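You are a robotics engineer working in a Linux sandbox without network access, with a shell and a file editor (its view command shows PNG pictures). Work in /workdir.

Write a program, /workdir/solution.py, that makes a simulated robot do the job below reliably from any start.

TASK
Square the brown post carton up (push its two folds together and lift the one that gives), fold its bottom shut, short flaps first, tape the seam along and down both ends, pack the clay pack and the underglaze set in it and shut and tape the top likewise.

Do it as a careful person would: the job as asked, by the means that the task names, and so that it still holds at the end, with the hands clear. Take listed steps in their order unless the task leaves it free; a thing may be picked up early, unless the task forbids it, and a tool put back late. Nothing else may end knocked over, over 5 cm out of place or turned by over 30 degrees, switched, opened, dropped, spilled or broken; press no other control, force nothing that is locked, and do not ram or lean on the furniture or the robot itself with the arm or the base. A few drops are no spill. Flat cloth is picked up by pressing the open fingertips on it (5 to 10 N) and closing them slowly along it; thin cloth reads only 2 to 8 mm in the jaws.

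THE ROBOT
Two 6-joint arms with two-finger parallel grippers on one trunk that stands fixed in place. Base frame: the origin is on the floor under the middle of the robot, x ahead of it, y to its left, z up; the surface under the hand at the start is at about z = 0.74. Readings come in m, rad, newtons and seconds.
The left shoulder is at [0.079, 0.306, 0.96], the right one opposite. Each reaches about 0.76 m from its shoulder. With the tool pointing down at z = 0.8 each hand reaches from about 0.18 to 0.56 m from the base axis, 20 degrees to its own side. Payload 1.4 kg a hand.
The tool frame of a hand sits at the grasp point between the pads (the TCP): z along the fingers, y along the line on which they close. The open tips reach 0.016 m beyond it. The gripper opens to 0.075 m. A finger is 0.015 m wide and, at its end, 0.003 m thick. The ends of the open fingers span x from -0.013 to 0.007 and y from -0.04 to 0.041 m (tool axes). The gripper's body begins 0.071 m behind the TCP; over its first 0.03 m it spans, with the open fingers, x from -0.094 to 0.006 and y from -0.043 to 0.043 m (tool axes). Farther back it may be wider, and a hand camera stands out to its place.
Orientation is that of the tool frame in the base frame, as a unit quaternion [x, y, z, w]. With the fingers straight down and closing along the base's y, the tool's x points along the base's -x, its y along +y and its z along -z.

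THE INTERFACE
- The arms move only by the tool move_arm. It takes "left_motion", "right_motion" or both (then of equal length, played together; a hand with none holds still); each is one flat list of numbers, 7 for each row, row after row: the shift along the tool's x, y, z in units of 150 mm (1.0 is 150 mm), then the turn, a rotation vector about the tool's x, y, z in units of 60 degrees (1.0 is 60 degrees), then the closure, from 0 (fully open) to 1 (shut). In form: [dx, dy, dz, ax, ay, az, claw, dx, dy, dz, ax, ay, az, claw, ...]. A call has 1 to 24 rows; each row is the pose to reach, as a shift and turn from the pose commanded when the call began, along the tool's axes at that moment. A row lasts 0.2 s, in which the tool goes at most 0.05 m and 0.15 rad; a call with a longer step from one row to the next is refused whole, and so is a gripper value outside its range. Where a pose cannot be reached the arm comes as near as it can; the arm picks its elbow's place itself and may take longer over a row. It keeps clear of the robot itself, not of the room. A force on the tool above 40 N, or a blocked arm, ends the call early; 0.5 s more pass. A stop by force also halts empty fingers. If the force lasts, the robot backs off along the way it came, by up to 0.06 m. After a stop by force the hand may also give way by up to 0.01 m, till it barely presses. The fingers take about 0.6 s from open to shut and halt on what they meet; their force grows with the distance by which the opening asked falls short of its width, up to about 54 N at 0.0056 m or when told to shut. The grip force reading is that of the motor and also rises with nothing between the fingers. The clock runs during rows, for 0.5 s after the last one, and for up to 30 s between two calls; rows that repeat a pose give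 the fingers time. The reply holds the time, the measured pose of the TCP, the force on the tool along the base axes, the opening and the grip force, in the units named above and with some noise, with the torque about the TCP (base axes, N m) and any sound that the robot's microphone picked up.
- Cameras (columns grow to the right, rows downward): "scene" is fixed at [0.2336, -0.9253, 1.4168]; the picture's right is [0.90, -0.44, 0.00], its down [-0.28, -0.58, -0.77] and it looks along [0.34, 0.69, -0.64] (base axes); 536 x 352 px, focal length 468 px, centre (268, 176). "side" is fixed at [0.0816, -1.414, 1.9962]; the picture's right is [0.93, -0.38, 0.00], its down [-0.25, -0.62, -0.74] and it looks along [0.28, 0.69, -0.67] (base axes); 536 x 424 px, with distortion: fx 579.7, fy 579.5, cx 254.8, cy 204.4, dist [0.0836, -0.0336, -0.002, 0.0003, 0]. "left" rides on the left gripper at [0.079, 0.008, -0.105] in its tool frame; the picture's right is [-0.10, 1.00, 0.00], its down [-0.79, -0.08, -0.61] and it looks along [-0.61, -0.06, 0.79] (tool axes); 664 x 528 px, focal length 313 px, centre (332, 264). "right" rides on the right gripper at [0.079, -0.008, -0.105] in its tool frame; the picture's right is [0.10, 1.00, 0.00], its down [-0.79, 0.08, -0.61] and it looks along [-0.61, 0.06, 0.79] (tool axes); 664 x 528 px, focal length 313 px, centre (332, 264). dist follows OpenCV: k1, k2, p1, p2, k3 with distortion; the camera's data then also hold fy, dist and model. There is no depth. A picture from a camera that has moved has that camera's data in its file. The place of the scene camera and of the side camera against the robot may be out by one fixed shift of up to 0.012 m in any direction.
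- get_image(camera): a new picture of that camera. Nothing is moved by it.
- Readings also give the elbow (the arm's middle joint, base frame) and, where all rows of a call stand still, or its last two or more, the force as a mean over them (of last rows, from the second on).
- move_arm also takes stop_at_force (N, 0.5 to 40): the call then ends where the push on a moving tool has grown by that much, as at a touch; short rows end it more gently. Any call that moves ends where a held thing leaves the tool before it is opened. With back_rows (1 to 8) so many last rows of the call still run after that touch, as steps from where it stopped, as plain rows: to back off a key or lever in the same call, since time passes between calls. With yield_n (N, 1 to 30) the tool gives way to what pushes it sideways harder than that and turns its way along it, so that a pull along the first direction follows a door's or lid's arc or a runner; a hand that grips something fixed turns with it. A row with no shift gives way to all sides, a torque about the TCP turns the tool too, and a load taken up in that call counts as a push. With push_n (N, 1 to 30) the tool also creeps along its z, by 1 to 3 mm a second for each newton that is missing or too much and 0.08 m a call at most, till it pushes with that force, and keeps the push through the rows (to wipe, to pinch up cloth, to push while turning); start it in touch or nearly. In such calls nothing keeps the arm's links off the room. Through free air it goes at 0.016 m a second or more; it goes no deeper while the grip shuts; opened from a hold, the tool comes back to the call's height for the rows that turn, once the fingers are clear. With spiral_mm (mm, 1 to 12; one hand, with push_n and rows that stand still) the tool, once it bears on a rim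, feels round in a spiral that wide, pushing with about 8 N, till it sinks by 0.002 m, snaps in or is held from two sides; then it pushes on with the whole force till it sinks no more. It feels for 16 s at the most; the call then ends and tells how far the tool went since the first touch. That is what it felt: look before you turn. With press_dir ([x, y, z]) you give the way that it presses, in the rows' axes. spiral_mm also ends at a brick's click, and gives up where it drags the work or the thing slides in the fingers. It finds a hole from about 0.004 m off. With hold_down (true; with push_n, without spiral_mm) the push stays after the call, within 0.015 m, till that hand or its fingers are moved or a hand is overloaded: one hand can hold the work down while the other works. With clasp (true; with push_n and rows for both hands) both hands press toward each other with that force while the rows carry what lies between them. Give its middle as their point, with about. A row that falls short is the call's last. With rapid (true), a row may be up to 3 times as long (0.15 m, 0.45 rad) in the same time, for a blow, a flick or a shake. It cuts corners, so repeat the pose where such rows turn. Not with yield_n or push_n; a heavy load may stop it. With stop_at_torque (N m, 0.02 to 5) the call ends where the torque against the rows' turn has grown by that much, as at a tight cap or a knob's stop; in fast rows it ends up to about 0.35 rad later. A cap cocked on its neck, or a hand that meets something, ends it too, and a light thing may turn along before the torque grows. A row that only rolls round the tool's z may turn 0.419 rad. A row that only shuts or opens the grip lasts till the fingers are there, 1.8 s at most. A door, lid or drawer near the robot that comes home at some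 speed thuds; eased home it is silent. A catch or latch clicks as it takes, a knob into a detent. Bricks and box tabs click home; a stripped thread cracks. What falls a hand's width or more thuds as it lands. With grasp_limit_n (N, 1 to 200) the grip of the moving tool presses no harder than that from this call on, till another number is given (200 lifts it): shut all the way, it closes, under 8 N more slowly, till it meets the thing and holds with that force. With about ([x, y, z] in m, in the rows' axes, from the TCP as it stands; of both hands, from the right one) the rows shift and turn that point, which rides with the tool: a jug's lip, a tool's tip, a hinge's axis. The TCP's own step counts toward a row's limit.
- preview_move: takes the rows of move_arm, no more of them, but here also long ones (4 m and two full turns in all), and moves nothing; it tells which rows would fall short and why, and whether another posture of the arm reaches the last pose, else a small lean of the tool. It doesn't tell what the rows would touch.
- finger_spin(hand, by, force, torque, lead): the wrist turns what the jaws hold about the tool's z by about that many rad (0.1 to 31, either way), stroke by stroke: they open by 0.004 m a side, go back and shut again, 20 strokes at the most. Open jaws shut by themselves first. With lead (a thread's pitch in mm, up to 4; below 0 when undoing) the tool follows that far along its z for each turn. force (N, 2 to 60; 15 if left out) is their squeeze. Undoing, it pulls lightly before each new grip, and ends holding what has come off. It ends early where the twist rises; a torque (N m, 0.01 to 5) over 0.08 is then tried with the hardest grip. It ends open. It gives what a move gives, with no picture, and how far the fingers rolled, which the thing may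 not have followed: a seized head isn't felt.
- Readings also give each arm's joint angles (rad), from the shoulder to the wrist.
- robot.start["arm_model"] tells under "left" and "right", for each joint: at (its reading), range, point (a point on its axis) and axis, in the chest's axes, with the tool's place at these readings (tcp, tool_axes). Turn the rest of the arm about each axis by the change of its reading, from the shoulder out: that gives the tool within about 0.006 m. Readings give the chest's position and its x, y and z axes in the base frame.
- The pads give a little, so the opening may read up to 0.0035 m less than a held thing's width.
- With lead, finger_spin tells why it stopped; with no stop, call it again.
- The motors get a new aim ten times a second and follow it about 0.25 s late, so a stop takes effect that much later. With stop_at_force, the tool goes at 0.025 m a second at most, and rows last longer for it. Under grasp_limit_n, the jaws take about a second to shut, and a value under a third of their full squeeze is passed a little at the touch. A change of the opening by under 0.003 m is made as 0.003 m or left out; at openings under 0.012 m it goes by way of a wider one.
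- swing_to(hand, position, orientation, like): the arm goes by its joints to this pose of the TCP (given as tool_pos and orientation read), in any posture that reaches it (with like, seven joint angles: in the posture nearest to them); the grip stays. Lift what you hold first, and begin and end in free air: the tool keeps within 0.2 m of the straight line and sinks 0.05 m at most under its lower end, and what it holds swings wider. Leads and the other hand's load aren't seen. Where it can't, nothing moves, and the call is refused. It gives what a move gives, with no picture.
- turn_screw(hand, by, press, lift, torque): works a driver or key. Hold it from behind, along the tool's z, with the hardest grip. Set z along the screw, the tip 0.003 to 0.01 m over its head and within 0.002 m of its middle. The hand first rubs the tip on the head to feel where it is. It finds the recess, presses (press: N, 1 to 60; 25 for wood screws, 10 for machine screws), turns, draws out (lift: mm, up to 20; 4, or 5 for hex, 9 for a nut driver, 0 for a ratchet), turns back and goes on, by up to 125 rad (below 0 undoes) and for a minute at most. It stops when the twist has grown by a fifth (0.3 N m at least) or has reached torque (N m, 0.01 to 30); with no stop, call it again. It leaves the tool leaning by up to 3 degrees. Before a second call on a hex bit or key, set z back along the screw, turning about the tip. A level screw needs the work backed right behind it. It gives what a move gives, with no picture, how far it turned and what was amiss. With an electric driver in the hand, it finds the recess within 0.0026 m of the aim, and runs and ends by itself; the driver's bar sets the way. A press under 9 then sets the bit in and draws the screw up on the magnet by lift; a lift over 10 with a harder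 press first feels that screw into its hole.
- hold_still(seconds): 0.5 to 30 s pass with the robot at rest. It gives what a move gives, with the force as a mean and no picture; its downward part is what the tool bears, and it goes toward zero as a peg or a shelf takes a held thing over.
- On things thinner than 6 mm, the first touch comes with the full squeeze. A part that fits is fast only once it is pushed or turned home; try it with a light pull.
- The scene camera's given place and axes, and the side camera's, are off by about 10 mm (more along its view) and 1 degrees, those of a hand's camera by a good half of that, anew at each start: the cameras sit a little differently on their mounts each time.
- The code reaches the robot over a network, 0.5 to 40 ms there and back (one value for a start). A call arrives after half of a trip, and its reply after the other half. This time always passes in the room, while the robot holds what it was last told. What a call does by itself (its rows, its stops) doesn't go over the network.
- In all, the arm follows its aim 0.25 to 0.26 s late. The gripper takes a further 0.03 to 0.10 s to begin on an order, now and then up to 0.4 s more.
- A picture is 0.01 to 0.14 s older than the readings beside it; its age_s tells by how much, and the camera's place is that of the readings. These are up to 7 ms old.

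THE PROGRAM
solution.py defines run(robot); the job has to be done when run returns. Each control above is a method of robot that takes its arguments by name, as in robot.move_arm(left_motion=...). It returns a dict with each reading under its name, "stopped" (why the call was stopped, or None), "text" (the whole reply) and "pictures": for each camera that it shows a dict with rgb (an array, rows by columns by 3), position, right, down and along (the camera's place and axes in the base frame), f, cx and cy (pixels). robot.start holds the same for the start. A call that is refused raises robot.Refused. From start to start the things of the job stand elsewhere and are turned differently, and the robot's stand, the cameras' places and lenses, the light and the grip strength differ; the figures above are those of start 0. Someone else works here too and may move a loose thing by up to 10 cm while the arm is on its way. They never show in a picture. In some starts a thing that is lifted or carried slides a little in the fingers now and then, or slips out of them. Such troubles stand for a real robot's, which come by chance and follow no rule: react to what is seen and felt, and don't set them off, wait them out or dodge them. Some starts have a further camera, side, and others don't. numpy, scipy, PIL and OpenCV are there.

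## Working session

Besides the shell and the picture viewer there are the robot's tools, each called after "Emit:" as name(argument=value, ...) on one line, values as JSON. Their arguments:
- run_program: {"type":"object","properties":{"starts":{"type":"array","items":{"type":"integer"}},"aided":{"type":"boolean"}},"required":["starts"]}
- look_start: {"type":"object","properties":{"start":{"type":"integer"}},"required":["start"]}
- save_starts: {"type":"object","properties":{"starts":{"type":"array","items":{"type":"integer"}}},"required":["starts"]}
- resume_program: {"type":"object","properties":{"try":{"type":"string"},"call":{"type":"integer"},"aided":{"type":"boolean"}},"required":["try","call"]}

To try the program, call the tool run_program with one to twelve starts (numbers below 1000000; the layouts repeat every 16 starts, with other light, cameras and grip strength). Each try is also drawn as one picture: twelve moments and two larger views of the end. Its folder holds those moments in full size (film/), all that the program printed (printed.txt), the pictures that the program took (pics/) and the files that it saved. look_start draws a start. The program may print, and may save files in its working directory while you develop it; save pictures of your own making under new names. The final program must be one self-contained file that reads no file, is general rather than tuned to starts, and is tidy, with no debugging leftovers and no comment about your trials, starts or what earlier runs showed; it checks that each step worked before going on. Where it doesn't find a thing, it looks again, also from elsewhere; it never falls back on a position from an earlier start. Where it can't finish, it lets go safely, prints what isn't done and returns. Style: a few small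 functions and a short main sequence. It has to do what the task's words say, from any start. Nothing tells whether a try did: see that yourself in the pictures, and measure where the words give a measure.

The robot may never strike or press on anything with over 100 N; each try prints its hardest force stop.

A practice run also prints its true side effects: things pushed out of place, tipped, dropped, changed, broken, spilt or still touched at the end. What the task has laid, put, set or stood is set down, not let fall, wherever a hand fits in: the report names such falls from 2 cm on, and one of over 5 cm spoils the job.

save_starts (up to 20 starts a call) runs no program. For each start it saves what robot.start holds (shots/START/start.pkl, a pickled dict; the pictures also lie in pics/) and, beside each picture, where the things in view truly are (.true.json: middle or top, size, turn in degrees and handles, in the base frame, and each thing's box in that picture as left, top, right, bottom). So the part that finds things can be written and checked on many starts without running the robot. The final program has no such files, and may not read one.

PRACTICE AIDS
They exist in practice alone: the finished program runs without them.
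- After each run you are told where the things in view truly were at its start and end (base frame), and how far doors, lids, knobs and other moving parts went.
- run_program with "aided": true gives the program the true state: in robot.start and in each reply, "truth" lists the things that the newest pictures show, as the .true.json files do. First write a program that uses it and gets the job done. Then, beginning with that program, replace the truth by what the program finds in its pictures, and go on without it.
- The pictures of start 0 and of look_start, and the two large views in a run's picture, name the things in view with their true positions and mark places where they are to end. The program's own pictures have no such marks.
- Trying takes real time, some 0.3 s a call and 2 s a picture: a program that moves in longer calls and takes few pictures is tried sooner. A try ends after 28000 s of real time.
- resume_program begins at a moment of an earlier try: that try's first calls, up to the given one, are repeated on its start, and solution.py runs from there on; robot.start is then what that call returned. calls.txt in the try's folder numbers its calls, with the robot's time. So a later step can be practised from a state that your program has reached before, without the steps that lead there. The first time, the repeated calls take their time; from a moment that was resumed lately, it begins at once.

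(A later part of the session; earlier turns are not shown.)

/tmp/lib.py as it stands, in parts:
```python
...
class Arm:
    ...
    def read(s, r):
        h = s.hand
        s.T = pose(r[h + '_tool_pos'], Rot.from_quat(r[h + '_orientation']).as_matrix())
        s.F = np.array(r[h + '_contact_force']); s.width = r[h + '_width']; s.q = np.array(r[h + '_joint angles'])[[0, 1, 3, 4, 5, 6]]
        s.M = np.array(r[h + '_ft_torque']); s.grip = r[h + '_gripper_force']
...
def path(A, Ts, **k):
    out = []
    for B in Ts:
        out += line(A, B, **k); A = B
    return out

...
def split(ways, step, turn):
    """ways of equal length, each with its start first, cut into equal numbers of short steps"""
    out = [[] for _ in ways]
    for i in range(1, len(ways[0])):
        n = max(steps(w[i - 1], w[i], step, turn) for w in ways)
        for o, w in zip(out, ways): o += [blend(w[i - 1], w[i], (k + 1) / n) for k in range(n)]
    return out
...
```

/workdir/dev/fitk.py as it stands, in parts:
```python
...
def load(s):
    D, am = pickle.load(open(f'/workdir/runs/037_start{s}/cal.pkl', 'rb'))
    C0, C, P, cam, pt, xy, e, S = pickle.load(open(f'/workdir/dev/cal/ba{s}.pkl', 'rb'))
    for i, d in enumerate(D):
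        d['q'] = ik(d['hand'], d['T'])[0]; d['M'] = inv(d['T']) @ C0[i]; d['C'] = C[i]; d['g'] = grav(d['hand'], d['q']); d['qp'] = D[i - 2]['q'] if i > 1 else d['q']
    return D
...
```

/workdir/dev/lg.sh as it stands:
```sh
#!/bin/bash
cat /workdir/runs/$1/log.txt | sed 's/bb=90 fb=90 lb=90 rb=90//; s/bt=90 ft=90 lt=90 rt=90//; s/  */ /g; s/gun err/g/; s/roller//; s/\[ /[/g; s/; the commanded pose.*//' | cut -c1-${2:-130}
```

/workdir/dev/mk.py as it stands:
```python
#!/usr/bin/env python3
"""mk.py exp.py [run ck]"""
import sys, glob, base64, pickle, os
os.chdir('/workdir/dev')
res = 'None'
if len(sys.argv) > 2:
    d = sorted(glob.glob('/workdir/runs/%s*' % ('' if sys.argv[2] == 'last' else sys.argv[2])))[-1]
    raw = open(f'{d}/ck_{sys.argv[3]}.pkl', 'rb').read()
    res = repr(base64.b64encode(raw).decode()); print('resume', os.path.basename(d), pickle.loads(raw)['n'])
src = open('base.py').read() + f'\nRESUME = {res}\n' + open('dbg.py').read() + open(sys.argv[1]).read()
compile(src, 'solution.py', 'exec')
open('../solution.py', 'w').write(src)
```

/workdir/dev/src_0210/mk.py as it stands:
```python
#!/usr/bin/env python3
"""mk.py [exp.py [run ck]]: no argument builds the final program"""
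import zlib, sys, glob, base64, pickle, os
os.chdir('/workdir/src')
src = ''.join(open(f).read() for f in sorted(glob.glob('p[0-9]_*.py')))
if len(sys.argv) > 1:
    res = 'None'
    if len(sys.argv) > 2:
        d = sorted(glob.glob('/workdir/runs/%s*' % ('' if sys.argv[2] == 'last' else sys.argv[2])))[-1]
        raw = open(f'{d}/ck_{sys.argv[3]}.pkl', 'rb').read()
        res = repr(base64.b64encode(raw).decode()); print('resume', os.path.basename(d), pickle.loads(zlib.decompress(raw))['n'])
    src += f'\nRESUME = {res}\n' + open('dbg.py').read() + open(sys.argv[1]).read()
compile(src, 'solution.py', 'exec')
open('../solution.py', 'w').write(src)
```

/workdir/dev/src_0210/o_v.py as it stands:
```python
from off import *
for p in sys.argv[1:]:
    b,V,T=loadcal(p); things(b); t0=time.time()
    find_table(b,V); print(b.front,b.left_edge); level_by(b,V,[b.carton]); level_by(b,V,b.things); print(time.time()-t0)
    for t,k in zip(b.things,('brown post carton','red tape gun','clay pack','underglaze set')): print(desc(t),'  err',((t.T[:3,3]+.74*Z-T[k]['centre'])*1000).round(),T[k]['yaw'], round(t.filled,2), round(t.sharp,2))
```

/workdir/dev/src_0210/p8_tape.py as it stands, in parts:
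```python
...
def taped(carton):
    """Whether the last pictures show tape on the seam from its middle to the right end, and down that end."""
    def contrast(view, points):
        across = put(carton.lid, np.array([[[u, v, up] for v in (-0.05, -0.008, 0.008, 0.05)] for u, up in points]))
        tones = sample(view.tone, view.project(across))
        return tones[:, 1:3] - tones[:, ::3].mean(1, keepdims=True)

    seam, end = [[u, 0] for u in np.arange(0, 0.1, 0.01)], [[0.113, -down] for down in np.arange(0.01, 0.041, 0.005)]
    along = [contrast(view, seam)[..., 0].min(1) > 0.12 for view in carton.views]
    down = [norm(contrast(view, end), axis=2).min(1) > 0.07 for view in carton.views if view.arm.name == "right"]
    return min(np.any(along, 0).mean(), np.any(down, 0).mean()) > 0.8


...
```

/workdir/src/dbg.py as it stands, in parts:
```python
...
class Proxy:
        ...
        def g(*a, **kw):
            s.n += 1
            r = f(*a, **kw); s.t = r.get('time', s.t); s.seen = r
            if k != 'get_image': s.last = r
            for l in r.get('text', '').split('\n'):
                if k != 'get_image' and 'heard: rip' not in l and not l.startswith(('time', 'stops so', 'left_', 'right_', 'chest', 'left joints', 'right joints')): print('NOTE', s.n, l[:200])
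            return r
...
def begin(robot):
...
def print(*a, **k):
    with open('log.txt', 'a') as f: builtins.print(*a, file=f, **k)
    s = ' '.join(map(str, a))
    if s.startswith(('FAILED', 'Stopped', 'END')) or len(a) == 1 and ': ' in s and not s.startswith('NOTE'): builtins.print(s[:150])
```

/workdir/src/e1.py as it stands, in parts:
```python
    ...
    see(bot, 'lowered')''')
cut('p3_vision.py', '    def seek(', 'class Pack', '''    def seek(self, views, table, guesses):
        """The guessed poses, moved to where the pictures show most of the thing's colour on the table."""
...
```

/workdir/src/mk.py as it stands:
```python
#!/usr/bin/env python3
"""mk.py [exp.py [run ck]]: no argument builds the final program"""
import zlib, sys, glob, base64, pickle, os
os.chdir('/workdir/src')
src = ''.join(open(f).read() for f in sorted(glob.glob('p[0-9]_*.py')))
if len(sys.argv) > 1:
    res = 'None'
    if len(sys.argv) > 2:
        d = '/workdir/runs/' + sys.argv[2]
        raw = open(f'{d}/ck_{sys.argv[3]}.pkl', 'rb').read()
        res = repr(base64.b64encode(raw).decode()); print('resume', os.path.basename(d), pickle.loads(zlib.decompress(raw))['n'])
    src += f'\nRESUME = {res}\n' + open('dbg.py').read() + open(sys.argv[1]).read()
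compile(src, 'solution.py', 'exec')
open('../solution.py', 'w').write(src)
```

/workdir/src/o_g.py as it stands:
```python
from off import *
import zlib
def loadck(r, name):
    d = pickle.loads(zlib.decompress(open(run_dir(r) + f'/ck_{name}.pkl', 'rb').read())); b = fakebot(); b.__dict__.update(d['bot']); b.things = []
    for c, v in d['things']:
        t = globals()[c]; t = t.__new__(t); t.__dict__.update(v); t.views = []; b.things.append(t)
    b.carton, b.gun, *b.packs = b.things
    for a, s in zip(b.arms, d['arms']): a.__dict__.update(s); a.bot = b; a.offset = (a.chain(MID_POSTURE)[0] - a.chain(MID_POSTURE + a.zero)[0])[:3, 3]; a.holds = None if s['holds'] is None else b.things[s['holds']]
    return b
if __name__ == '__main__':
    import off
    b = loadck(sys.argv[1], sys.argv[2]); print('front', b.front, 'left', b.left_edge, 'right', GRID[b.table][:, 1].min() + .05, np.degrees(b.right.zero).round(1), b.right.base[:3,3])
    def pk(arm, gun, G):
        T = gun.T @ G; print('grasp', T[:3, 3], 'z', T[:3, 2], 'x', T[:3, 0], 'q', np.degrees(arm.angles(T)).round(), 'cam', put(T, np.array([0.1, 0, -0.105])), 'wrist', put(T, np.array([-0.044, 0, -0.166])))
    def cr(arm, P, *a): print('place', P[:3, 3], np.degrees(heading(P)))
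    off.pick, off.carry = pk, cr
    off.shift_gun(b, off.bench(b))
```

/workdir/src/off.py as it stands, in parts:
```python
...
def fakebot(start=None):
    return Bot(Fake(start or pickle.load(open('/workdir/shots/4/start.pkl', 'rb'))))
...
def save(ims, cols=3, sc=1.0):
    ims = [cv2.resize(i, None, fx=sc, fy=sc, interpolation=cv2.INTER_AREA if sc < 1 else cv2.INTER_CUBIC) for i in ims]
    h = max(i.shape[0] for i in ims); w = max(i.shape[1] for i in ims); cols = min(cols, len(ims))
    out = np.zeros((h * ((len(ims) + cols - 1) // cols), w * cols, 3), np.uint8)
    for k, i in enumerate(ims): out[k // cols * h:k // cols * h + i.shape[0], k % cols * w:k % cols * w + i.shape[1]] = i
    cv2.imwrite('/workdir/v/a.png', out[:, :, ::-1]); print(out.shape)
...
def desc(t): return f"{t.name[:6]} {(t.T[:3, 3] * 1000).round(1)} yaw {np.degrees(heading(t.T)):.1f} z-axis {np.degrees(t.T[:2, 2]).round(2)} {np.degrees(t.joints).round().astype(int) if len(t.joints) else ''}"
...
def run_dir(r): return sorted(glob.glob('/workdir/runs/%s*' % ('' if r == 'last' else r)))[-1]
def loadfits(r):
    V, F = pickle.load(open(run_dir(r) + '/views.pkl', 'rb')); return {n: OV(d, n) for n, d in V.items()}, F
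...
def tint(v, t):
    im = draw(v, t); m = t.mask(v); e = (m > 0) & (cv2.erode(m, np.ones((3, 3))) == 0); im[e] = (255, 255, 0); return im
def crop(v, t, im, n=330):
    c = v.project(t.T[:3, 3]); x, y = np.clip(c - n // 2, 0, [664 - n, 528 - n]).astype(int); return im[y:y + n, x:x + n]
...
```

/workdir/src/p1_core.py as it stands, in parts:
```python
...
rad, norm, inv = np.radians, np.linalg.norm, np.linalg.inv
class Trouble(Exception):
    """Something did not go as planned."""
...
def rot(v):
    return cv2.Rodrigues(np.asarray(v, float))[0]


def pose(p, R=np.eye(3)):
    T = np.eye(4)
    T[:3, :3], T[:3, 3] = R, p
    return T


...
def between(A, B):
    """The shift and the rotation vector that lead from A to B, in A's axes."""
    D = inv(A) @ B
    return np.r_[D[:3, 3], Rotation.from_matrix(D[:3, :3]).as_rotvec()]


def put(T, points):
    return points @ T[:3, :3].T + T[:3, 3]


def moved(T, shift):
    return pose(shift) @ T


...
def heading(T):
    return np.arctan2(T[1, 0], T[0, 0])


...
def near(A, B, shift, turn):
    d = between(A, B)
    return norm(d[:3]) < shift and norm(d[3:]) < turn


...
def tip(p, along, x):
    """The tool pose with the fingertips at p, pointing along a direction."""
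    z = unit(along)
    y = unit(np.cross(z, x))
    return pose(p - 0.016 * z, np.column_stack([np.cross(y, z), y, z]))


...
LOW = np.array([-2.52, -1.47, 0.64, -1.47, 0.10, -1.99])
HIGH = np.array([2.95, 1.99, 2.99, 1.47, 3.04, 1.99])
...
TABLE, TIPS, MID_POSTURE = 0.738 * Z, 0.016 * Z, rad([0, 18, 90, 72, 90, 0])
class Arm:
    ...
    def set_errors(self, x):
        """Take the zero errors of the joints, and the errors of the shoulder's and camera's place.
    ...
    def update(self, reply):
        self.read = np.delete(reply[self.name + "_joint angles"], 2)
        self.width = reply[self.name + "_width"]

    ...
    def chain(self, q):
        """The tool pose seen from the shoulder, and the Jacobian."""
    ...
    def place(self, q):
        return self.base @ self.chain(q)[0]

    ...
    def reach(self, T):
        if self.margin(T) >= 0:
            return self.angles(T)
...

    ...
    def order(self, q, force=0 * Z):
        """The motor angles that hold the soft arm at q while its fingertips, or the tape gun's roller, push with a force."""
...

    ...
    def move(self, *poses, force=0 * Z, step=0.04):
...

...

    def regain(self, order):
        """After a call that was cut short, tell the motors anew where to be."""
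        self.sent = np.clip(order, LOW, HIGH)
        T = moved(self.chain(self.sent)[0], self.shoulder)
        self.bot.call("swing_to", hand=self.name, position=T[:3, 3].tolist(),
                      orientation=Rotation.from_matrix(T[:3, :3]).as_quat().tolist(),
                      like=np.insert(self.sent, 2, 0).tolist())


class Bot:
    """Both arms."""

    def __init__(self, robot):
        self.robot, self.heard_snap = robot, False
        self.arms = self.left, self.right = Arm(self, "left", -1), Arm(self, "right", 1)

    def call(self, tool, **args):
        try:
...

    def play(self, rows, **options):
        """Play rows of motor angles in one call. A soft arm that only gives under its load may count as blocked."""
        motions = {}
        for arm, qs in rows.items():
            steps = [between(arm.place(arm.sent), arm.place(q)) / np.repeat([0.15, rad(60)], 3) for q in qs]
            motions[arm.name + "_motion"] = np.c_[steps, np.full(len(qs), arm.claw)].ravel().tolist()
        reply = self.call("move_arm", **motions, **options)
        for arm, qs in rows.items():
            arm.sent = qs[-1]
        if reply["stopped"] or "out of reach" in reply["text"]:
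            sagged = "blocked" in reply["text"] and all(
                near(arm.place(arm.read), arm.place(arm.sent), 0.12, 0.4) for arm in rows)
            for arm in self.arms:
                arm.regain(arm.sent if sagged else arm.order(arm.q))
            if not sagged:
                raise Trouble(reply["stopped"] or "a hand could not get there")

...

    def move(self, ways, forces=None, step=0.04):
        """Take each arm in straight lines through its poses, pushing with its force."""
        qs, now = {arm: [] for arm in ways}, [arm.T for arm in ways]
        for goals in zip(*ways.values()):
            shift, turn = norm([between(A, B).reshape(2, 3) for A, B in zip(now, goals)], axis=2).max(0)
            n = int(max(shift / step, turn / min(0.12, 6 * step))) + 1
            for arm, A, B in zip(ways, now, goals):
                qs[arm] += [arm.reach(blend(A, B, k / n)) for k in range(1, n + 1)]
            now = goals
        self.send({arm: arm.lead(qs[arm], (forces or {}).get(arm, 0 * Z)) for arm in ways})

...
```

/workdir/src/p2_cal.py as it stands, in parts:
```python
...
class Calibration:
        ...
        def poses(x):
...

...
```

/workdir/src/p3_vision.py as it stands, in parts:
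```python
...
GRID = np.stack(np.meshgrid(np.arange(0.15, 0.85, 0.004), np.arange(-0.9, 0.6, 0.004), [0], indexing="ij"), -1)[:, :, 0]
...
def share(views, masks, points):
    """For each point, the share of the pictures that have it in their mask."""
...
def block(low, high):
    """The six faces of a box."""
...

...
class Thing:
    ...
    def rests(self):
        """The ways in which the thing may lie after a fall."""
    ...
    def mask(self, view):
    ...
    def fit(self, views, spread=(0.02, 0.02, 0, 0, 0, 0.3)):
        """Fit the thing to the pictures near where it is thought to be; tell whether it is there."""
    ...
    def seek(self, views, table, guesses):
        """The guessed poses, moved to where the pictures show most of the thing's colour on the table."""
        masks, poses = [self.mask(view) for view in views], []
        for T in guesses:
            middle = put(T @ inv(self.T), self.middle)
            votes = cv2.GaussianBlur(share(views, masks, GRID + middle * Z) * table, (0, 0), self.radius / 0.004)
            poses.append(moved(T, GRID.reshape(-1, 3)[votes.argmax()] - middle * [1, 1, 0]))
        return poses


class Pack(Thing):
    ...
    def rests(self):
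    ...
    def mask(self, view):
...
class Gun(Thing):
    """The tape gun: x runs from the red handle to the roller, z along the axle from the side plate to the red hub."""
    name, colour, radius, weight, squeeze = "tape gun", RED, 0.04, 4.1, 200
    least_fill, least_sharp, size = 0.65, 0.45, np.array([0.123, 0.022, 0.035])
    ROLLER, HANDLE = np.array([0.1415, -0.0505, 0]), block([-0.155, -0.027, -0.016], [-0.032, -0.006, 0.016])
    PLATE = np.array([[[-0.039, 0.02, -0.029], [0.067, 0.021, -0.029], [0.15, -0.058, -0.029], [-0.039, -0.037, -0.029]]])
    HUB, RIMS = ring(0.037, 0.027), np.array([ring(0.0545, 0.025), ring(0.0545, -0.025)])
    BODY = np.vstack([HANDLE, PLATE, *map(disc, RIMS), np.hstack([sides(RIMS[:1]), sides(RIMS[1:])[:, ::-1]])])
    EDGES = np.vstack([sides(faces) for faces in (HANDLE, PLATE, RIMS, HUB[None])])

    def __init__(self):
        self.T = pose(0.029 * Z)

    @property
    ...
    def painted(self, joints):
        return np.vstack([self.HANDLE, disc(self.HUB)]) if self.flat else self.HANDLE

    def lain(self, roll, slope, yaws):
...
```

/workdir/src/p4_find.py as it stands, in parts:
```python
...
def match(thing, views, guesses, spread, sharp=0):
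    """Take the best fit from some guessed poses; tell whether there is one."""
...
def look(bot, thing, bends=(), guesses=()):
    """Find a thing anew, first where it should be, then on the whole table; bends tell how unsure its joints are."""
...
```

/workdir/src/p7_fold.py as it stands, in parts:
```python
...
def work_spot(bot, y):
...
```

```bash
cd /workdir/src; cat > /tmp/t.py <<'EOF'
import sys; sys.path.insert(0, '/workdir/src')
from o_g import *
import off
seen = {}
for d in sorted(glob.glob('/workdir/runs/0[5-9]*_start*'), reverse=True):
    s = d.split('start')[1]
    if s not in seen and os.path.exists(d + '/ck_get_bearings.pkl'): seen[s] = d
ref = pickle.loads(zlib.decompress(open('/workdir/runs/086_start9/ck_strip0.pkl', 'rb').read()))
hand = ref['things'][1][1]['hand']
for s, d in sorted(seen.items(), key=lambda k: int(k[0])):
    try: dd = pickle.loads(zlib.decompress(open(d + '/ck_get_bearings.pkl', 'rb').read()))
    except Exception: continue
    b = fakebot(); b.__dict__.update(dd['bot'])
    for a, st in zip(b.arms, dd['arms']):
        a.set_errors(np.r_[st['zero'], np.zeros(12)])
    arm, left = b.right, b.left; gun = Gun(); gun.hand = hand; arm.holds = gun; arm.load = gun.weight, inv(hand)[:3, 3]
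    F = moved(work_spot(b, -0.02), 0.18 * Z)
    def roller(u, up, lean):
        R = rot(-rad(lean) * Y) @ np.column_stack([-Z, X, -Y])
        return F @ pose([u, 0, up], R) @ pose(-gun.ROLLER) @ gun.hand
    def disc(arm, T, f):
        q = arm.reach(T); return round(1000 * norm(arm.place(q)[:3, 3] + TABLE - arm.chain(arm.order(q, F[:3, :3] @ f))[0][:3, 3] - arm.shoulder))
    out = [disc(arm, roller(*p), f) for p, f in (((0.22, -0.11, -10), [0, 0, 0]), ((0.128, -0.06, -10), [0, 0, 0]), ((0.12, -0.06, -10), [-4, 0, 0]), ((0.12, -0.015, -4), [-4, 0, 1.5]), ((0.114, 0.013, 3), [-1, 0, 0]), ((0.11, 0.0115, 6), [-1, 0, -5]), ((-0.008, 0.0115, 13), [-1, 0, -5]), ((0, 0.13, 10), [0, 0, 0]))]
    H = F @ tip([-0.068, 0, 0.002], [0.82, 0, -0.57], -Z)
    print(s.rjust(2), 'R', np.degrees(arm.zero).round().astype(int), out, 'L', np.degrees(left.zero).round().astype(int), disc(left, H, [0, 0, -13]), disc(left, H, [2.8, 0, -13]))
EOF
python3 /tmp/t.py
```

```text
 0 R [ 0 -1  0  1  2  2] [44, 47, 62, 79, 45, 8, 11, 30] L [ 0 -1  1 -3  2 -4] 86 77
 1 R [ 0 -1  0  2  0  3] [49, 50, 71, 87, 48, 10, 14, 36] L [ 0  0  1  3 -1 -1] 68 60
 2 R [ 0  1  1 -3  1  3] [37, 38, 53, 69, 36, 11, 6, 29] L [0 0 1 1 0 6] 77 69
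 3 R [ 0 -1  1 10 -2 -2] [93, 94, 117, 131, 89, 51, 53, 73] L [ 0  0  0  2  0 -3] 73 65
 4 R [ 0  0  0  1 -2 -1] [46, 48, 69, 85, 46, 8, 11, 36] L [ 0  0  0 -2  1  0] 77 68
 5 R [ 0  1  0 -2  0 -4] [39, 40, 60, 75, 37, 10, 6, 30] L [ 0  0  0 -4 -2  2] 81 73
 6 R [ 0  0  0 -3 -1 -3] [37, 38, 58, 73, 35, 13, 10, 26] L [ 0  0  1  2 -1 -3] 73 65
 7 R [0 0 0 2 1 2] [50, 51, 72, 88, 49, 11, 14, 38] L [ 0  0  0  4 -2  2] 69 62
 8 R [0 0 0 1 3 1] [47, 48, 68, 84, 46, 7, 9, 35] L [ 0  0  0 -1 -1 -1] 79 71
 9 R [ 0  0  0 -1  1 -3] [43, 44, 64, 79, 41, 7, 6, 32] L [ 0 -1  1 -2  1  2] 77 69
10 R [ 0  0  0 -2 -2  0] [40, 41, 62, 77, 39, 8, 7, 30] L [ 0 -1  1  0  0  0] 76 68
11 R [ 0 -1  0 -1 -2  2] [41, 43, 62, 78, 42, 7, 9, 30] L [ 0  0  0 -4  3  1] 81 72
12 R [ 0  0  0  1  2 -2] [48, 49, 69, 85, 46, 8, 10, 34] L [0 0 1 1 0 3] 72 64
13 R [ 0 -1  1 -1  0 -1] [43, 44, 65, 80, 41, 7, 8, 30] L [0 0 0 0 1 0] 74 65
14 R [ 0  0  0 -3  0  4] [36, 35, 56, 70, 33, 15, 12, 26] L [ 0  0  1  1  0 -3] 73 65
15 R [0 0 0 1 4 0] [47, 48, 67, 83, 45, 8, 9, 35] L [ 0  0  0 -2 -2 -2] 82 74
18 R [ 0  0  1 -3  1  3] [38, 39, 54, 70, 37, 11, 7, 28] L [0 0 0 1 0 6] 77 69
21 R [ 0  0  1 -3  0 -4] [39, 40, 60, 75, 37, 10, 6, 30] L [ 0  0  0 -4 -2  2] 82 74
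27 R [ 0 -1  0 -1 -2  2] [41, 43, 60, 76, 42, 7, 9, 30] L [ 1  0  0 -4  3  0] 84 74
30 R [ 0  0  0 -3  0  4] [35, 35, 55, 69, 33, 16, 12, 26] L [ 0  0  1  1  0 -3] 73 65
```

```bash
cd /workdir/src; cat > /tmp/e.py <<'EOF'
s = open('p1_core.py').read()
a = s.index('    def regain(self'); b = s.index('class Bot:')
s = s[:a] + '''    def droops(self, order):
        """Whether the loaded tool would hang so far from its aim that move_arm takes the arm for blocked."""
        off = (self.place(order + self.zero) - self.chain(order)[0])[:3, 3] + TABLE - self.shoulder
        return self.holds and norm(off - 0.01 * self.load[0] * Z) > 0.06

    def aim(self, order):
        """Tell the motors outright where to be."""
        self.sent = np.clip(order, LOW, HIGH)
        T = moved(self.chain(self.sent)[0], self.shoulder)
        return self.bot.call("swing_to", hand=self.name, position=T[:3, 3].tolist(),
                             orientation=Rotation.from_matrix(T[:3, :3]).as_quat().tolist(),
                             like=np.insert(self.sent, 2, 0).tolist())


''' + s[b:]
a = s.index('    def play(self'); b = s.index('    def move(self, ways')
s = s[:a] + '''    def heed(self, reply):
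        """A call that is cut short resets the motors' aims: set them anew. Arms that merely gave way go on."""
        if reply["stopped"] or "out of reach" in reply["text"]:
            gave_way = "blocked" in reply["text"] and all(
                near(arm.place(arm.read), arm.place(arm.sent), 0.12, 0.4) for arm in self.arms)
            for arm in self.arms:
                arm.aim(arm.sent if gave_way else arm.order(arm.q))
            if not gave_way:
                raise Trouble(reply["stopped"] or "a hand could not get there")

    def play(self, arms, rows, **options):
        """Play rows of motor angles, one for each arm."""
        if not options and any(arm.droops(q) for arm, q in zip(arms, rows[-1])):
            for row in rows:
                for arm, q in zip(arms, row):
                    if norm(q - arm.sent) > 0.005:
                        self.heed(arm.aim(q))
            return
        motions = {}
        for arm, qs in zip(arms, np.swapaxes(rows, 0, 1)):
            steps = [between(arm.place(arm.sent), arm.place(q)) / np.repeat([0.15, rad(60)], 3) for q in qs]
            motions[arm.name + "_motion"] = np.c_[steps, np.full(len(qs), arm.claw)].ravel().tolist()
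        reply = self.call("move_arm", **motions, **options)
        for arm, q in zip(arms, rows[-1]):
            arm.sent = q
        self.heed(reply)

    def send(self, orders, **options):
        """Go through motor angles, given for each arm in equal numbers, in rows and calls that are short enough."""
        goals = list(np.clip(np.stack(list(orders.values()), 1), LOW - 0.04, HIGH + 0.04))
        while goals:
            rows = [np.array([arm.sent for arm in orders])]
            while goals and len(rows) <= 24:
                if all(near(arm.place(a), arm.place(b), 0.049, 0.145) for arm, a, b in zip(orders, rows[-1], goals[0])):
                    rows.append(goals.pop(0))
                else:
                    goals.insert(0, (rows[-1] + goals[0]) / 2)
            self.play(list(orders), rows[1:], **options)

''' + s[b:]
open('p1_core.py', 'w').write(s)
EOF
python3 /tmp/e.py; cat > x5.py <<'EOF'
def run(robot):
    b = begin(robot); look(b, b.carton); steps(b, tape_seam)
EOF
python3 mk.py x5.py 086_start3 short_301
```

```text
resume 086_start3 301
```

Emit:
resume_program(try="086_start3", call=301, aided=true)

```text
start 3: the program ran to its end; ended at 1262 s after 758 calls; force stops 0; side effects: none; picture: runs/097_start3/film.png
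truly, at the start (base frame, m): brown post carton middle [0.525, -0.16, 0.742], turned -90.0 degrees; clay pack middle [0.399, 0.032, 0.757], turned 96.0 degrees; brown post carton inside top [0.48, -0.16, 0.818], turned -90.0 degrees; underglaze set middle [0.585, 0.172, 0.758], turned 21.0 degrees; brown post carton back bottom flap middle [0.436, -0.31, 0.751], turned to 0.0 degrees (shut 90.0, open 0.0); brown post carton front bottom flap middle [0.436, -0.16, 0.742], turned to 0.0 degrees (shut 90.0, open 0.0); brown post carton left bottom flap middle [0.44, -0.125, 0.748], turned to 0.0 degrees (shut 90.0, open 0.0); brown post carton back wall middle [0.525, -0.31, 0.751], turned to 178.0 degrees (shut 90.0, open 0.0); brown post carton left wall middle [0.525, -0.125, 0.748], turned to 2.0 degrees (shut 90.0, open 0.0); brown post carton back top flap middle [0.614, -0.31, 0.751], turned to 0.0 degrees (shut 90.0, open 0.0); brown post carton front top flap middle [0.614, -0.16, 0.742], turned to 0.0 degrees (shut 90.0, open 0.0); brown post carton left top flap middle [0.61, -0.125, 0.748], turned to 0.0 degrees (shut 90.0, open 0.0); red tape gun middle [0.554, -0.581, 0.769], turned 10.0 degrees
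truly, at the end (base frame, m): brown post carton middle [0.53, -0.023, 0.866], turned 86.0 degrees; clay pack middle [0.403, 0.249, 0.757], turned 90.0 degrees; brown post carton inside top [0.454, -0.018, 0.911], turned 86.0 degrees; underglaze set middle [0.501, 0.25, 0.758], turned -90.0 degrees; brown post carton left bottom flap middle [0.45, -0.09, 0.913], turned to 90.0 degrees (shut 90.0, open 0.0); brown post carton left wall middle [0.447, -0.128, 0.866], turned to 88.5 degrees (shut 90.0, open 0.0); brown post carton right bottom flap middle [0.458, 0.057, 0.913], turned to 90.0 degrees (shut 90.0, open 0.0); brown post carton right wall middle [0.461, 0.095, 0.866], turned to 88.5 degrees (shut 90.0, open 0.0); brown post carton back bottom flap middle [0.415, -0.012, 0.917], turned to 90.3 degrees (shut 90.0, open 0.0); brown post carton back wall middle [0.377, -0.009, 0.866], turned to 91.5 degrees (shut 90.0, open 0.0); brown post carton left top flap middle [0.447, -0.128, 0.782], turned to 0.0 degrees (shut 90.0, open 0.0); brown post carton front bottom flap middle [0.492, -0.02, 0.917], turned to 90.3 degrees (shut 90.0, open 0.0); brown post carton right top flap middle [0.461, 0.095, 0.782], turned to -0.0 degrees (shut 90.0, open 0.0); brown post carton back top flap middle [0.378, -0.009, 0.778], turned to 0.6 degrees (shut 90.0, open 0.0); red tape gun middle [0.492, -0.482, 0.769], turned 45.0 degrees
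truly, parts that move: brown post carton back bottom flap turns from 90 (shut) to 0 (open) degrees: 0 at the start, 0 to 90.3 on the way, 90.3 at the end; brown post carton front bottom flap turns from 90 (shut) to 0 (open) degrees: 0 at the start, 0 to 90.3 on the way, 90.3 at the end; brown post carton left bottom flap turns from 90 (shut) to 0 (open) degrees: 0 at the start, 0 to 90.1 on the way, 90 at the end; brown post carton back wall turns from 90 (shut) to 0 (open) degrees: 178 at the start, 89.8 to 178 on the way, 91.5 at the end; brown post carton left wall turns from 90 (shut) to 0 (open) degrees: 2 at the start, 2 to 90.2 on the way, 88.5 at the end; brown post carton back top flap turns from 90 (shut) to 0 (open) degrees: 0 at the start, -0.5 to 6.1 on the way, 0.6 at the end; brown post carton front top flap turns from 90 (shut) to 0 (open) degrees: 0 at the start, -2 to 1.4 on the way, 0.7 at the end; brown post carton left top flap turns from 90 (shut) to 0 (open) degrees: 0 at the start, 0 to 0 on the way, 0 at the end
taping: something is in the way of the tape gun
taping: stopped (right hand): the held thing left the tool; the commanded pose is now the measured one
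```

```bash
cd /workdir; dev/lg.sh 097_start3 130 | grep -v "^ true\|^LEAN" | head -70
```

```text
fit 304 carton 1 f0.97 s0.72 [463 -18 127] y-90 err [2 0 1] y -90.0 [91 51 96 54 95 0 0 0 0]
CK short 304 t 498
fit 306 tape g 1 f0.84 s0.63 [490 -482 29] y47 err [6 0 0] y 45.0 
held L [460 52 182] F[0 -1 14] R [282 -504 308] F[0 1 -1] lw=89 | [0.385, -0.018, 0.866] y-91 t90 
fit 322 tape g 1 f0.97 s0.75 [488 -483 25] y46 err [4 -1 -4] y 45.0 
[0 0 0] [0.128 -0.06 ]  [130 -9 -71] F [-0. -1. -5.] L [460 52 182] [0 0 14] g None 
[-4 0 0] [0.12 -0.06]  [111 -3 -63] F [-1. -4. -6.] L [457 46 182] [0 0 13] g None 
[-4. 0. 0.3] [0.111 -0.035]  [97 7 -32] F [-1. -5. -7.] L [455 44 182] [-1 1 13] g None 
[-4. 0. 0.1] [0.111 -0.022]  [93 8 -15] F [2. -3. -4.] L [456 44 182] [0 0 13] g None 
[-4. 0. -0.2] [0.111 -0.015]  [73 5 0] F [0. -1. -4.] L [454 45 182] [-1 0 12] g None 
[-1 0 0] [0.105 0.013]  [88 -3 8] F [-2. -2. -6.] L [459 51 181] [-1 -1 13] g None 
[-1 0 -5] [0.103 0.012]  [113 -38 -28] F [-0. -2. -6.] L [459 50 182] [0 0 15] g None 
[-1 0 -5] [-0.008 0.012]  [76 -19 -14] F [-0. -8. -6.] L [459 51 182] [0 0 14] g [-45. 3. 1.] lw=90 | [0.409, 0.001, 0.866] y-75 t
NOTE 450 heard: snap
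[0 0 0] [0. 0.13]  [0 15 119] F [2. 4. 1.] L [460 51 181] [-1 0 14] g None 
SHORT right 502 [-18. -5. -29.] F [-1. -0. 2.] [-47. 42. 93. 43. 63. 86.] [0.3 2.9 0.4 0.5 7.4 0.6]
taping: something is in the way of the tape gun
SHORT right 518 [-18. -4. -26.] F [-3. 0. 2.] [-47. 43. 92. 43. 64. 87.] [0.2 2.4 1.1 -0.1 6.7 0.4]
fit 526 carton 1 f0.97 s0.45 [484 26 127] y-75 err [2 -2 1] y -75.0 [91 90 90 90 90 0 0 0 0]
fit 529 carton 1 f0.98 s0.68 [481 26 127] y-75 err [-1 -1 1] y -75.0 [90 55 90 54 90 0 0 0 0]
CK short_529 529 t 698
found 3 tape gun [517. -487. 29.] y 45.0 up [0. 0. 1.] true [0.51, -0.487, 0.769] 43.0 0
held L [460 92 182] F[0 0 13] R [238 -498 360] F[1 -1 0] lw=89 | [0.409, 0.008, 0.866] y-75 t90 
fit 553 tape g 1 f0.96 s0.74 [515 -488 25] y44 err [5 -1 -4] y 43.0 
[0 0 0] [0.128 -0.06 ]  [129 0 -62] F [-1. -1. -3.] L [460 93 181] [-1 1 13] g None 
[-4 0 0] [0.12 -0.06]  [119 1 -59] F [1. -5. -4.] L [459 86 182] [0 -1 13] g None 
[-4. 0. 0.3] [0.119 -0.035]  [119 2 -39] F [0. -4. -4.] L [458 86 182] [0 0 13] g None 
[-4. 0. 0.5] [0.119 -0.022]  [118 4 -22] F [2. -5. -5.] L [458 86 183] [0 -1 11] g None 
[-4. 0. 0.5] [0.119 -0.015]  [117 5 -14] F [2. -4. -6.] L [458 87 183] [0 0 12] g None 
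[-1 0 0] [0.113 0.013]  [99 1 12] F [-1. -2. -6.] L [461 91 181] [-1 0 14] g None 
[-1 0 -5] [0.111 0.012]  [95 -8 3] F [-2. -2. -1.] L [459 91 182] [2 0 14] g None 
[-1 0 -5] [-0.008 0.012]  [-17 -1 6] F [-2. -5. -1.] L [459 91 181] [-1 0 14] g [-3. -4. -5.] lw=89 | [0.41, 0.009, 0.866] y-75 t9
NOTE 681 heard: snap
[0 0 0] [0. 0.13]  [-3 26 127] F [-2. -4. -9.] L [459 93 182] [0 0 13] g None 
fit 739 carton 1 f0.97 s0.66 [483 27 127] y-75 err [-1 -2 1] y -75.0 [90 90 90 90 90 0 0 0 0]
CK strip0 739 t 912
fit 756 carton 1 f0.98 s0.65 [452 -12 127] y14 err [3 3 1] y 14.0 [90 90 90 90 90 0 0 0 0]
fit 771 carton 1 f0.98 s0.68 [455 -16 127] y86 err [2 2 1] y 86.0 [90 90 90 90 90 0 0 0 0]
CK short_771 771 t 956
fit 773 tape g 1 f0.86 s0.65 [521 -480 29] y45 err [6 1 0] y 43.0 
held L [457 51 181] F[-2 1 15] R [282 -501 308] F[-1 1 -1] lw=89 | [0.529, -0.024, 0.866] y86 t90 
fit 789 tape g 1 f0.96 s0.69 [520 -481 27] y44 err [5 0 -2] y 43.0 
NOTE 805 stopped (right hand): the held thing left the tool
taping: stopped (right hand): the held thing left the tool
fit 816 carton 1 f0.97 s0.60 [453 -15 127] y86 err [0 4 1] y 86.0 [90 90 90 90 90 0 0 0 0]
CK short_816 816 t 1014
found 3 tape gun [529. -472. 29.] y 63.0 up [0. 0. 1.] true [0.525, -0.474, 0.769] 61.0 0
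fit 827 tape g 1 f0.90 s0.59 [535 -469 27] y62 err [10 5 -2] y 61.0 
fit 857 tape g 1 f0.85 s0.65 [491 -484 29] y46 err [7 1 0] y 45.0 
held L [459 55 182] F[0 0 15] R [278 -497 309] F[0 -1 0] lw=89 | [0.529, -0.024, 0.866] y86 t90 
fit 873 tape g 1 f0.96 s0.69 [488 -486 26] y45 err [4 -1 -3] y 45.0 
[0 0 0] [0.128 -0.06 ]  [132 -3 -66] F [-1. -0. -6.] L [458 55 182] [1 0 14] g None 
[-4 0 0] [0.12 -0.06]  [125 1 -64] F [1. -5. -4.] L [455 49 182] [-1 1 13] g None 
[-4. 0. 0.3] [0.125 -0.035]  [125 2 -39] F [-0. -6. -4.] L [454 47 183] [2 0 13] g None 
[-4. 0. 0.5] [0.125 -0.022]  [123 4 -20] F [1. -4. -5.] L [454 47 183] [-1 -1 11] g None 
[-4. 0. 0.4] [0.125 -0.015]  [122 5 -15] F [0. -6. -6.] L [454 47 183] [1 0 13] g None 
[-1 0 0] [0.119 0.013]  [103 1 14] F [-0. -1. -7.] L [456 53 182] [-1 0 11] g None 
[-1 0 -5] [0.117 0.012]  [101 -7 4] F [-1. -1. -2.] L [457 53 182] [1 0 14] g None 
[-1 0 -5] [-0.008 0.012]  [-20 -4 5] F [-1. -3. -2.] L [458 54 181] [-1 0 14] g [-4. -3. -6.] lw=89 | [0.53, -0.023, 0.866] y86 t9
NOTE 1002 heard: snap
[0 0 0] [0. 0.13]  [-1 24 119] F [2. 4. 0.] L [458 56 182] [0 0 14] g None 
fit 1059 carton 1 f0.98 s0.63 [455 -14 127] y86 err [1 4 1] y 86.0 [90 90 90 90 90 0 0 0 0]
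CK strip0_1059 1059 t 1262
CK tape_seam 1059 t 1262
```

```bash
cd /workdir/src; cat o_v.py; sed -n 40,80p off.py; python3 - <<'EOF'
import pickle
for r in '086_start3', '086_start27':
    V, F = pickle.load(open(f'/workdir/runs/{r}/views.pkl', 'rb'))
    L = [(f[1], f[5].get('red tape gun', {})) for f in F if f[0] == 'tape gun' and len(f[1]) in (3, 6, 9, 12)]
    for n, t in L[-6:]: print(r, n, t.get('centre'), t.get('yaw'), t.get('tilt'))
EOF
```

```text
from off import *
r=sys.argv[1]; V,F=loadfits(r); ims=[]
for n in map(int,sys.argv[2:]):
    f=[f for f in F if n in f[1]]; v=V[n]
    ims.append(tint(v,make(f[0][0],f[0][3])) if f else v.rgb)
save(ims,3,0.75)
def things(b):
    b.things = b.carton, b.gun, *b.packs = Carton(), Gun(), Pack('clay', [.1, .052, .034], GREEN, 3), Pack('glaze', [.12, .045, .036], PURPLE, 2)
class OV(View):
    def __init__(s, d, n):
        s.__dict__.update(d); s.n = n; s.rgb = cv2.imdecode(d['png'], 1); s.free = cv2.imdecode(d['free'], 0); s.arm = type('A', (), dict(grey=d['grey'], name=d['hand'], side=1 if d['hand'] == 'right' else -1))
        r, g, b = np.log(cv2.GaussianBlur(s.rgb.astype(np.float32), (0, 0), 0.7) + 25).transpose(2, 0, 1); s.tone = np.dstack([r - b, 2 * g - r - b, 0.2 * (r + g + b)])
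def run_dir(r): return sorted(glob.glob('/workdir/runs/%s*' % ('' if r == 'last' else r)))[-1]
def loadfits(r):
    V, F = pickle.load(open(run_dir(r) + '/views.pkl', 'rb')); return {n: OV(d, n) for n, d in V.items()}, F
def make(name, state):
    t = Carton() if name == 'carton' else Gun() if name == 'tape gun' else Pack(name, [.1, .052, .034], GREEN, 3) if 'clay' in name else Pack(name, [.12, .045, .036], PURPLE, 1.5)
    t.T, t.joints = state[0].copy(), state[1].copy(); return t
def tint(v, t):
    im = draw(v, t); m = t.mask(v); e = (m > 0) & (cv2.erode(m, np.ones((3, 3))) == 0); im[e] = (255, 255, 0); return im
def crop(v, t, im, n=330):
    c = v.project(t.T[:3, 3]); x, y = np.clip(c - n // 2, 0, [664 - n, 528 - n]).astype(int); return im[y:y + n, x:x + n]
def refit(V, f, spread=None):
    t = make(f[0], f[2]); r = t.fit([V[n] for n in f[1]], *([spread] if spread is not None else f[4])); print(f[1][-1], int(r), f'f{t.filled:.2f} s{t.sharp:.2f}', desc(t)); return t
DEV = True
import json
def loadsurvey(r, n=24):
    d = run_dir(r) + '/pics/'; fs = sorted(glob.glob(d + '*_left.json') + glob.glob(d + '*_right.json')); J = [json.load(open(f)) for f in fs]
    b = fakebot(); out = []
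    for f, j in list(zip(fs, J))[2:2 + n]:
        arm = getattr(b, f.split('_')[-1][:-5]); C = pose(np.array(j['position']) - 0.74 * Z, np.column_stack([j[k] for k in ('right', 'down', 'along')]))
        arm.read = arm.angles(moved(C @ inv(arm.mount), arm.offset + 0.74 * Z - TABLE))
        b.robot.reply = dict(pictures={arm.name: dict(rgb=cv2.imread(f[:-4] + 'png')[..., ::-1].copy(), f=j['f'], cx=j['cx'], cy=j['cy'])}); out.append(View(arm))
    return b, out
def cached(r):
    b, V = loadsurvey(r); Cs, G, b.table = pickle.load(open(f'/workdir/v/{r}.pk', 'rb'))
    for v, C in zip(V, Cs): v.C = C
    b.left.grey, b.right.grey = G
    return b, V
086_start3 [343, 346, 349, 351, 352, 354, 355, 357, 358] [0.481, -0.496, 0.769] 45.0 0
086_start3 [458, 461, 464] [0.376, -0.358, 0.789] 87.0 90
086_start3 [492, 494, 496] [0.566, -0.586, 0.767] 179.0 176
086_start3 [492, 494, 496, 498, 499, 501, 502, 504, 505] [0.566, -0.586, 0.767] 179.0 176
086_start3 [520, 522, 524] [0.566, -0.586, 0.767] 179.0 176
086_start3 [520, 522, 524, 526, 527, 529, 530, 532, 533] [0.566, -0.586, 0.767] 179.0 176
086_start27 [706, 708, 710] [0.349, -0.518, 0.767] 123.0 176
086_start27 [706, 708, 710, 712, 713, 715, 716, 718, 719] [0.349, -0.518, 0.767] 123.0 176
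086_start27 [731, 733, 735] [0.349, -0.518, 0.767] 123.0 176
086_start27 [731, 733, 735, 737, 738, 740, 741, 743, 744] [0.349, -0.518, 0.767] 123.0 176
086_start27 [756, 758, 760] [0.349, -0.518, 0.767] 123.0 176
086_start27 [756, 758, 760, 762, 763, 765, 766, 768, 769] [0.349, -0.518, 0.767] 123.0 176
```

```bash
cd /workdir/src; sed -i "s#^def run_dir(r): return .*#def run_dir(r): return '/workdir/runs/' + r#" off.py; cat > /tmp/t.py <<'EOF'
import sys; sys.path.insert(0, '/workdir/src')
from off import *
ims = []
for r, ns in ('086_start3', (492, 494, 496)), ('086_start27', (706, 708, 710)):
    V, F = loadfits(r)
    for n in ns:
        v = V[n]; g = [f for f in F if n in f[1]][0][5]['red tape gun']; t = Gun()
        t.T = pose(np.array(g['centre']) - 0.74 * Z, rot(rad(g['yaw']) * Z) @ rot(np.pi * X))
        ims.append(crop(v, t, tint(v, t), 400))
save(ims, 3, 1.0)
EOF
python3 /tmp/t.py
```

```text
(800, 1200, 3)
```

View /workdir/v/a.png

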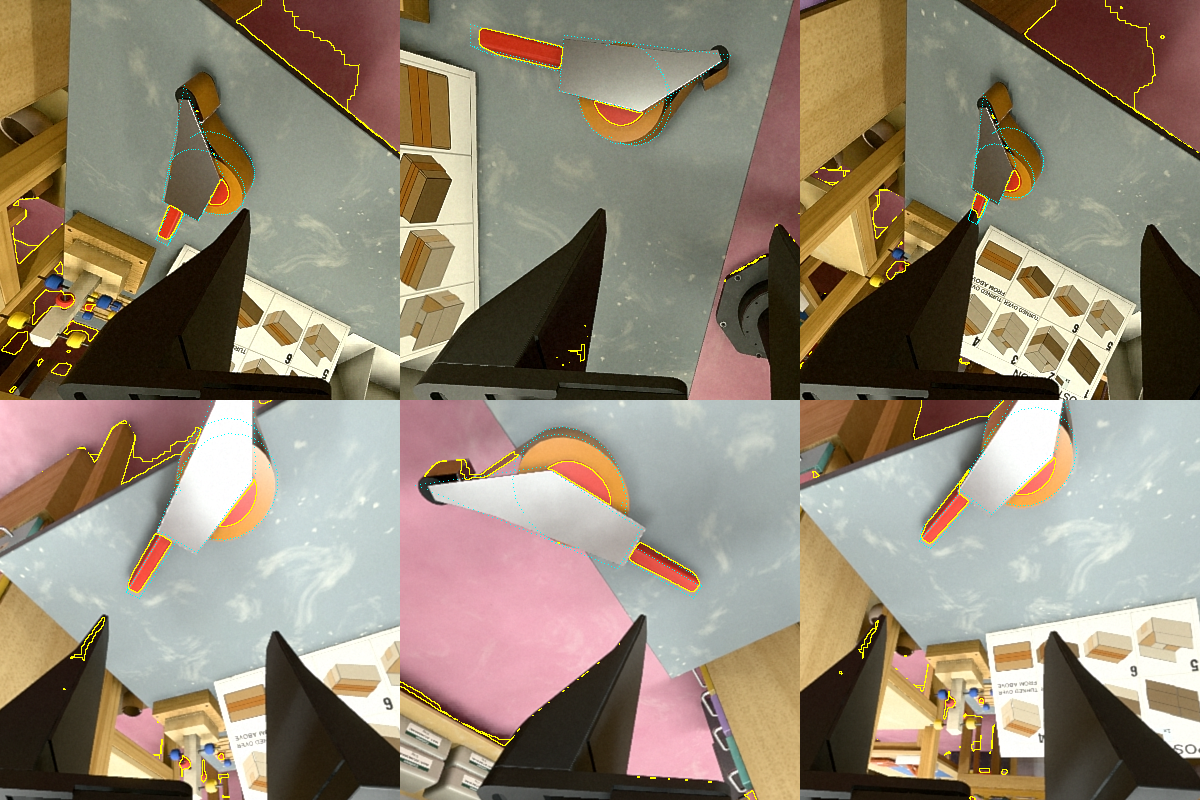

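```bash
cd /workdir/src; cat > /tmp/t.py <<'EOF'
import sys; sys.path.insert(0, '/workdir/src')
from o_g import *
for r, ns, ckn in ('086_start3', (492, 494, 496), 'short_456'), ('086_start27', (706, 708, 710), 'get_bearings'):
    V, F = loadfits(r); b = loadck(r, ckn); views = [V[n] for n in ns]
    g = [f for f in F if ns[0] in f[1]][0][5]['red tape gun']; t = Gun()
    t.T = T0 = pose(np.array(g['centre']) - 0.74 * Z, rot(rad(g['yaw']) * Z) @ rot(np.pi * X))
    print('true middle', t.middle, t.fit(views, [0.045, 0.045, 0, 0, 0, 0.6]), t.filled, t.sharp, desc(t))
    t.T = [f for f in F if ns[0] in f[1]][0][2][0]
    G = t.seek(views, b.table, t.rests())
    for T in G[8:16]:
        t.T = T; m = t.middle; ok = t.fit(views, [0.045, 0.045, 0, 0, 0, 0.6]); print(m, round(np.degrees(heading(T))), ok, round(t.filled, 2), round(t.sharp, 2), desc(t))
EOF
python3 /tmp/t.py
```

```text
true middle [ 0.6592 -0.6041  0.027 ] False 0.5546719681908548 0.5778127894868107 tape g [ 566. -586.   27.] yaw 179.0 z-axis [0. 0.] 
[ 0.6316 -0.5966  0.025 ] 0 False 0.58 0.43 tape g [ 725.1 -613.1   25. ] yaw 0.0 z-axis [ 0. -0.] 
[ 0.6407 -0.6413  0.025 ] 45 False 0.57 0.44 tape g [ 718.4 -586.8   25. ] yaw 45.0 z-axis [ 0. -0.] 
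[ 0.6786 -0.6664  0.025 ] 90 False 0.58 0.44 tape g [ 695.1 -572.9   25. ] yaw 90.0 z-axis [ 0. -0.] 
[ 0.7233 -0.6573  0.025 ] 135 False 0.58 0.45 tape g [ 668.8 -579.6   25. ] yaw 135.0 z-axis [0. 0.] 
[ 0.7484 -0.6194  0.025 ] 180 False 0.58 0.54 tape g [ 654.9 -602.9   25. ] yaw 180.0 z-axis [0. 0.] 
[ 0.7393 -0.5747  0.025 ] -135 False 0.58 0.54 tape g [ 661.6 -629.2   25. ] yaw -135.0 z-axis [-0.  0.] 
[ 0.7014 -0.5496  0.025 ] -90 False 0.4 0.31 tape g [ 684.9 -643.1   25. ] yaw -90.0 z-axis [-0.  0.] 
[ 0.6567 -0.5587  0.025 ] -45 False 0.39 0.31 tape g [ 711.2 -636.4   25. ] yaw -45.0 z-axis [-0. -0.] 
true middle [ 0.3861 -0.6054  0.027 ] False 0.5777166437414031 0.5759955606473836 tape g [ 349. -518.   27.] yaw 123.0 z-axis [0. 0.] 
[ 0.3396 -0.6086  0.025 ] 0 False 0.34 0.12 tape g [ 433.1 -625.1   25. ] yaw 0.0 z-axis [ 0. -0.] 
[ 0.3487 -0.6533  0.025 ] 45 False 0.62 0.33 tape g [ 426.4 -598.8   25. ] yaw 45.0 z-axis [ 0. -0.] 
[ 0.3866 -0.6784  0.025 ] 90 False 0.62 0.32 tape g [ 403.1 -584.9   25. ] yaw 90.0 z-axis [ 0. -0.] 
[ 0.4313 -0.6693  0.025 ] 135 False 0.65 0.3 tape g [ 376.8 -591.6   25. ] yaw 135.0 z-axis [0. 0.] 
[ 0.4564 -0.6314  0.025 ] 180 False 0.61 0.29 tape g [ 362.9 -614.9   25. ] yaw 180.0 z-axis [0. 0.] 
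[ 0.4473 -0.5867  0.025 ] -135 False 0.55 0.22 tape g [ 369.6 -641.2   25. ] yaw -135.0 z-axis [-0.  0.] 
[ 0.4094 -0.5616  0.025 ] -90 False 0.62 0.31 tape g [ 392.9 -655.1   25. ] yaw -90.0 z-axis [-0.  0.] 
[ 0.3647 -0.5707  0.025 ] -45 False 0.62 0.32 tape g [ 419.2 -648.4   25. ] yaw -45.0 z-axis [-0. -0.] 
```

```bash
cd /workdir/src; cat > /tmp/e.py <<'EOF'
s = open('p3_vision.py').read()
s = s.replace('''        masks, poses = [self.mask(view) for view in views], []
        for T in guesses:
            middle = put(T @ inv(self.T), self.middle)
            votes = cv2.GaussianBlur(share(views, masks, GRID + middle * Z) * table, (0, 0), self.radius / 0.004)
            poses.append(moved(T, GRID.reshape(-1, 3)[votes.argmax()] - middle * [1, 1, 0]))
        return poses
''', '''        masks, poses, before = [self.mask(view) for view in views], [], self.T
        for self.T in guesses:
            votes = cv2.GaussianBlur(share(views, masks, GRID + self.middle * Z) * table, (0, 0), self.radius / 0.004)
            poses.append(moved(self.T, GRID.reshape(-1, 3)[votes.argmax()] - self.middle * [1, 1, 0]))
        self.T = before
        return poses
''')
s = s.replace('''        return np.vstack([self.HANDLE, disc(self.HUB)]) if self.flat else self.HANDLE
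''', '''        return np.vstack([self.HANDLE, disc(self.HUB)]) if self.flat else self.GRIP
''')
s = s.replace('''    PLATE = np.array(''', '''    GRIP = block([-0.148, -0.025, -0.012], [-0.05, -0.008, 0.012])
    PLATE = np.array(''')
open('p3_vision.py', 'w').write(s)
s = open('p8_tape.py').read()
s = s.replace("    return min(np.any(along, 0).mean(), np.any(down, 0).mean()) > 0.8\n", "    return carton.joints[carton.upper].min() > rad(80) and min(np.any(along, 0).mean(), np.any(down, 0).mean()) > 0.8\n")
open('p8_tape.py', 'w').write(s)
EOF
python3 /tmp/e.py; cat > o_gun.py <<'EOF'
from o_g import *
from multiprocessing import Pool
def job(r):
    out = []
    try: V, F = loadfits(r)
    except Exception as e: return out
    cks = sorted(glob.glob(run_dir(r) + '/ck_*.pkl')) or sorted(glob.glob('/workdir/runs/08[36]_' + r.split('_')[1] + '/ck_get*.pkl'))
    if not cks: return out
    try: b = loadck(cks[0].split('/')[-2], cks[0].split('ck_')[1][:-4])
    except Exception: return out
    done = set()
    for f in F:
        g = f[5].get('red tape gun')
        if f[0] == 'tape gun' and len(f[1]) == 3 and g and g['tilt'] > 10 and tuple(g['centre']) not in done:
            done.add(tuple(g['centre'])); views = [V[n] for n in f[1]]; t = Gun(); t.T = f[2][0]
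            ok = match(t, views, [t.T] + t.seek(views, b.table, t.rests()), [0.045, 0.045, 0, 0, 0, 0.6])
            if ok: t.fit(views)
            out.append(f"{r} {f[1][0]} {ok} f{t.filled:.2f} s{t.sharp:.2f} err {((t.T[:3, 3] + 0.74 * Z - g['centre']) * 1000).round()} yaw {np.degrees(heading(t.T)):.0f}/{g['yaw']} tilt {np.degrees(np.arccos(t.T[2, 2])):.0f}/{g['tilt']} up {t.T[2, :3].round(1)}")
    return out
if __name__ == '__main__':
    R = [d.split('/')[-2] for d in sorted(glob.glob('/workdir/runs/0[6-9]*/views.pkl'))]
    for o in Pool(4).imap(job, R):
        for l in o: print(l)
EOF
nproc; time python3 o_gun.py
```

```text
2
065_start6 329 True f0.98 s0.55 err [-0.  5. -2.] yaw 105/107.0 tilt 180/176 up [ 0.  0. -1.]
083_start13 845 True f1.00 s0.59 err [ 3. -2. -0.] yaw -41/-40.0 tilt 90/90 up [0.1 1.  0. ]
086_start27 603 True f0.97 s0.57 err [ 3.  1. -2.] yaw 92/94.0 tilt 180/176 up [ 0.  0. -1.]
086_start27 631 True f0.82 s0.51 err [ 4. -2. -2.] yaw 123/123.0 tilt 180/176 up [ 0.  0. -1.]
086_start3 458 True f0.95 s0.61 err [1. 1. 1.] yaw 88/87.0 tilt 90/90 up [ 0.4 -0.9  0. ]
086_start3 492 True f0.79 s0.60 err [ 3. -0. -2.] yaw 178/179.0 tilt 180/176 up [ 0.  0. -1.]
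real	1m4.419s
user	1m58.135s
sys	0m4.806s
```

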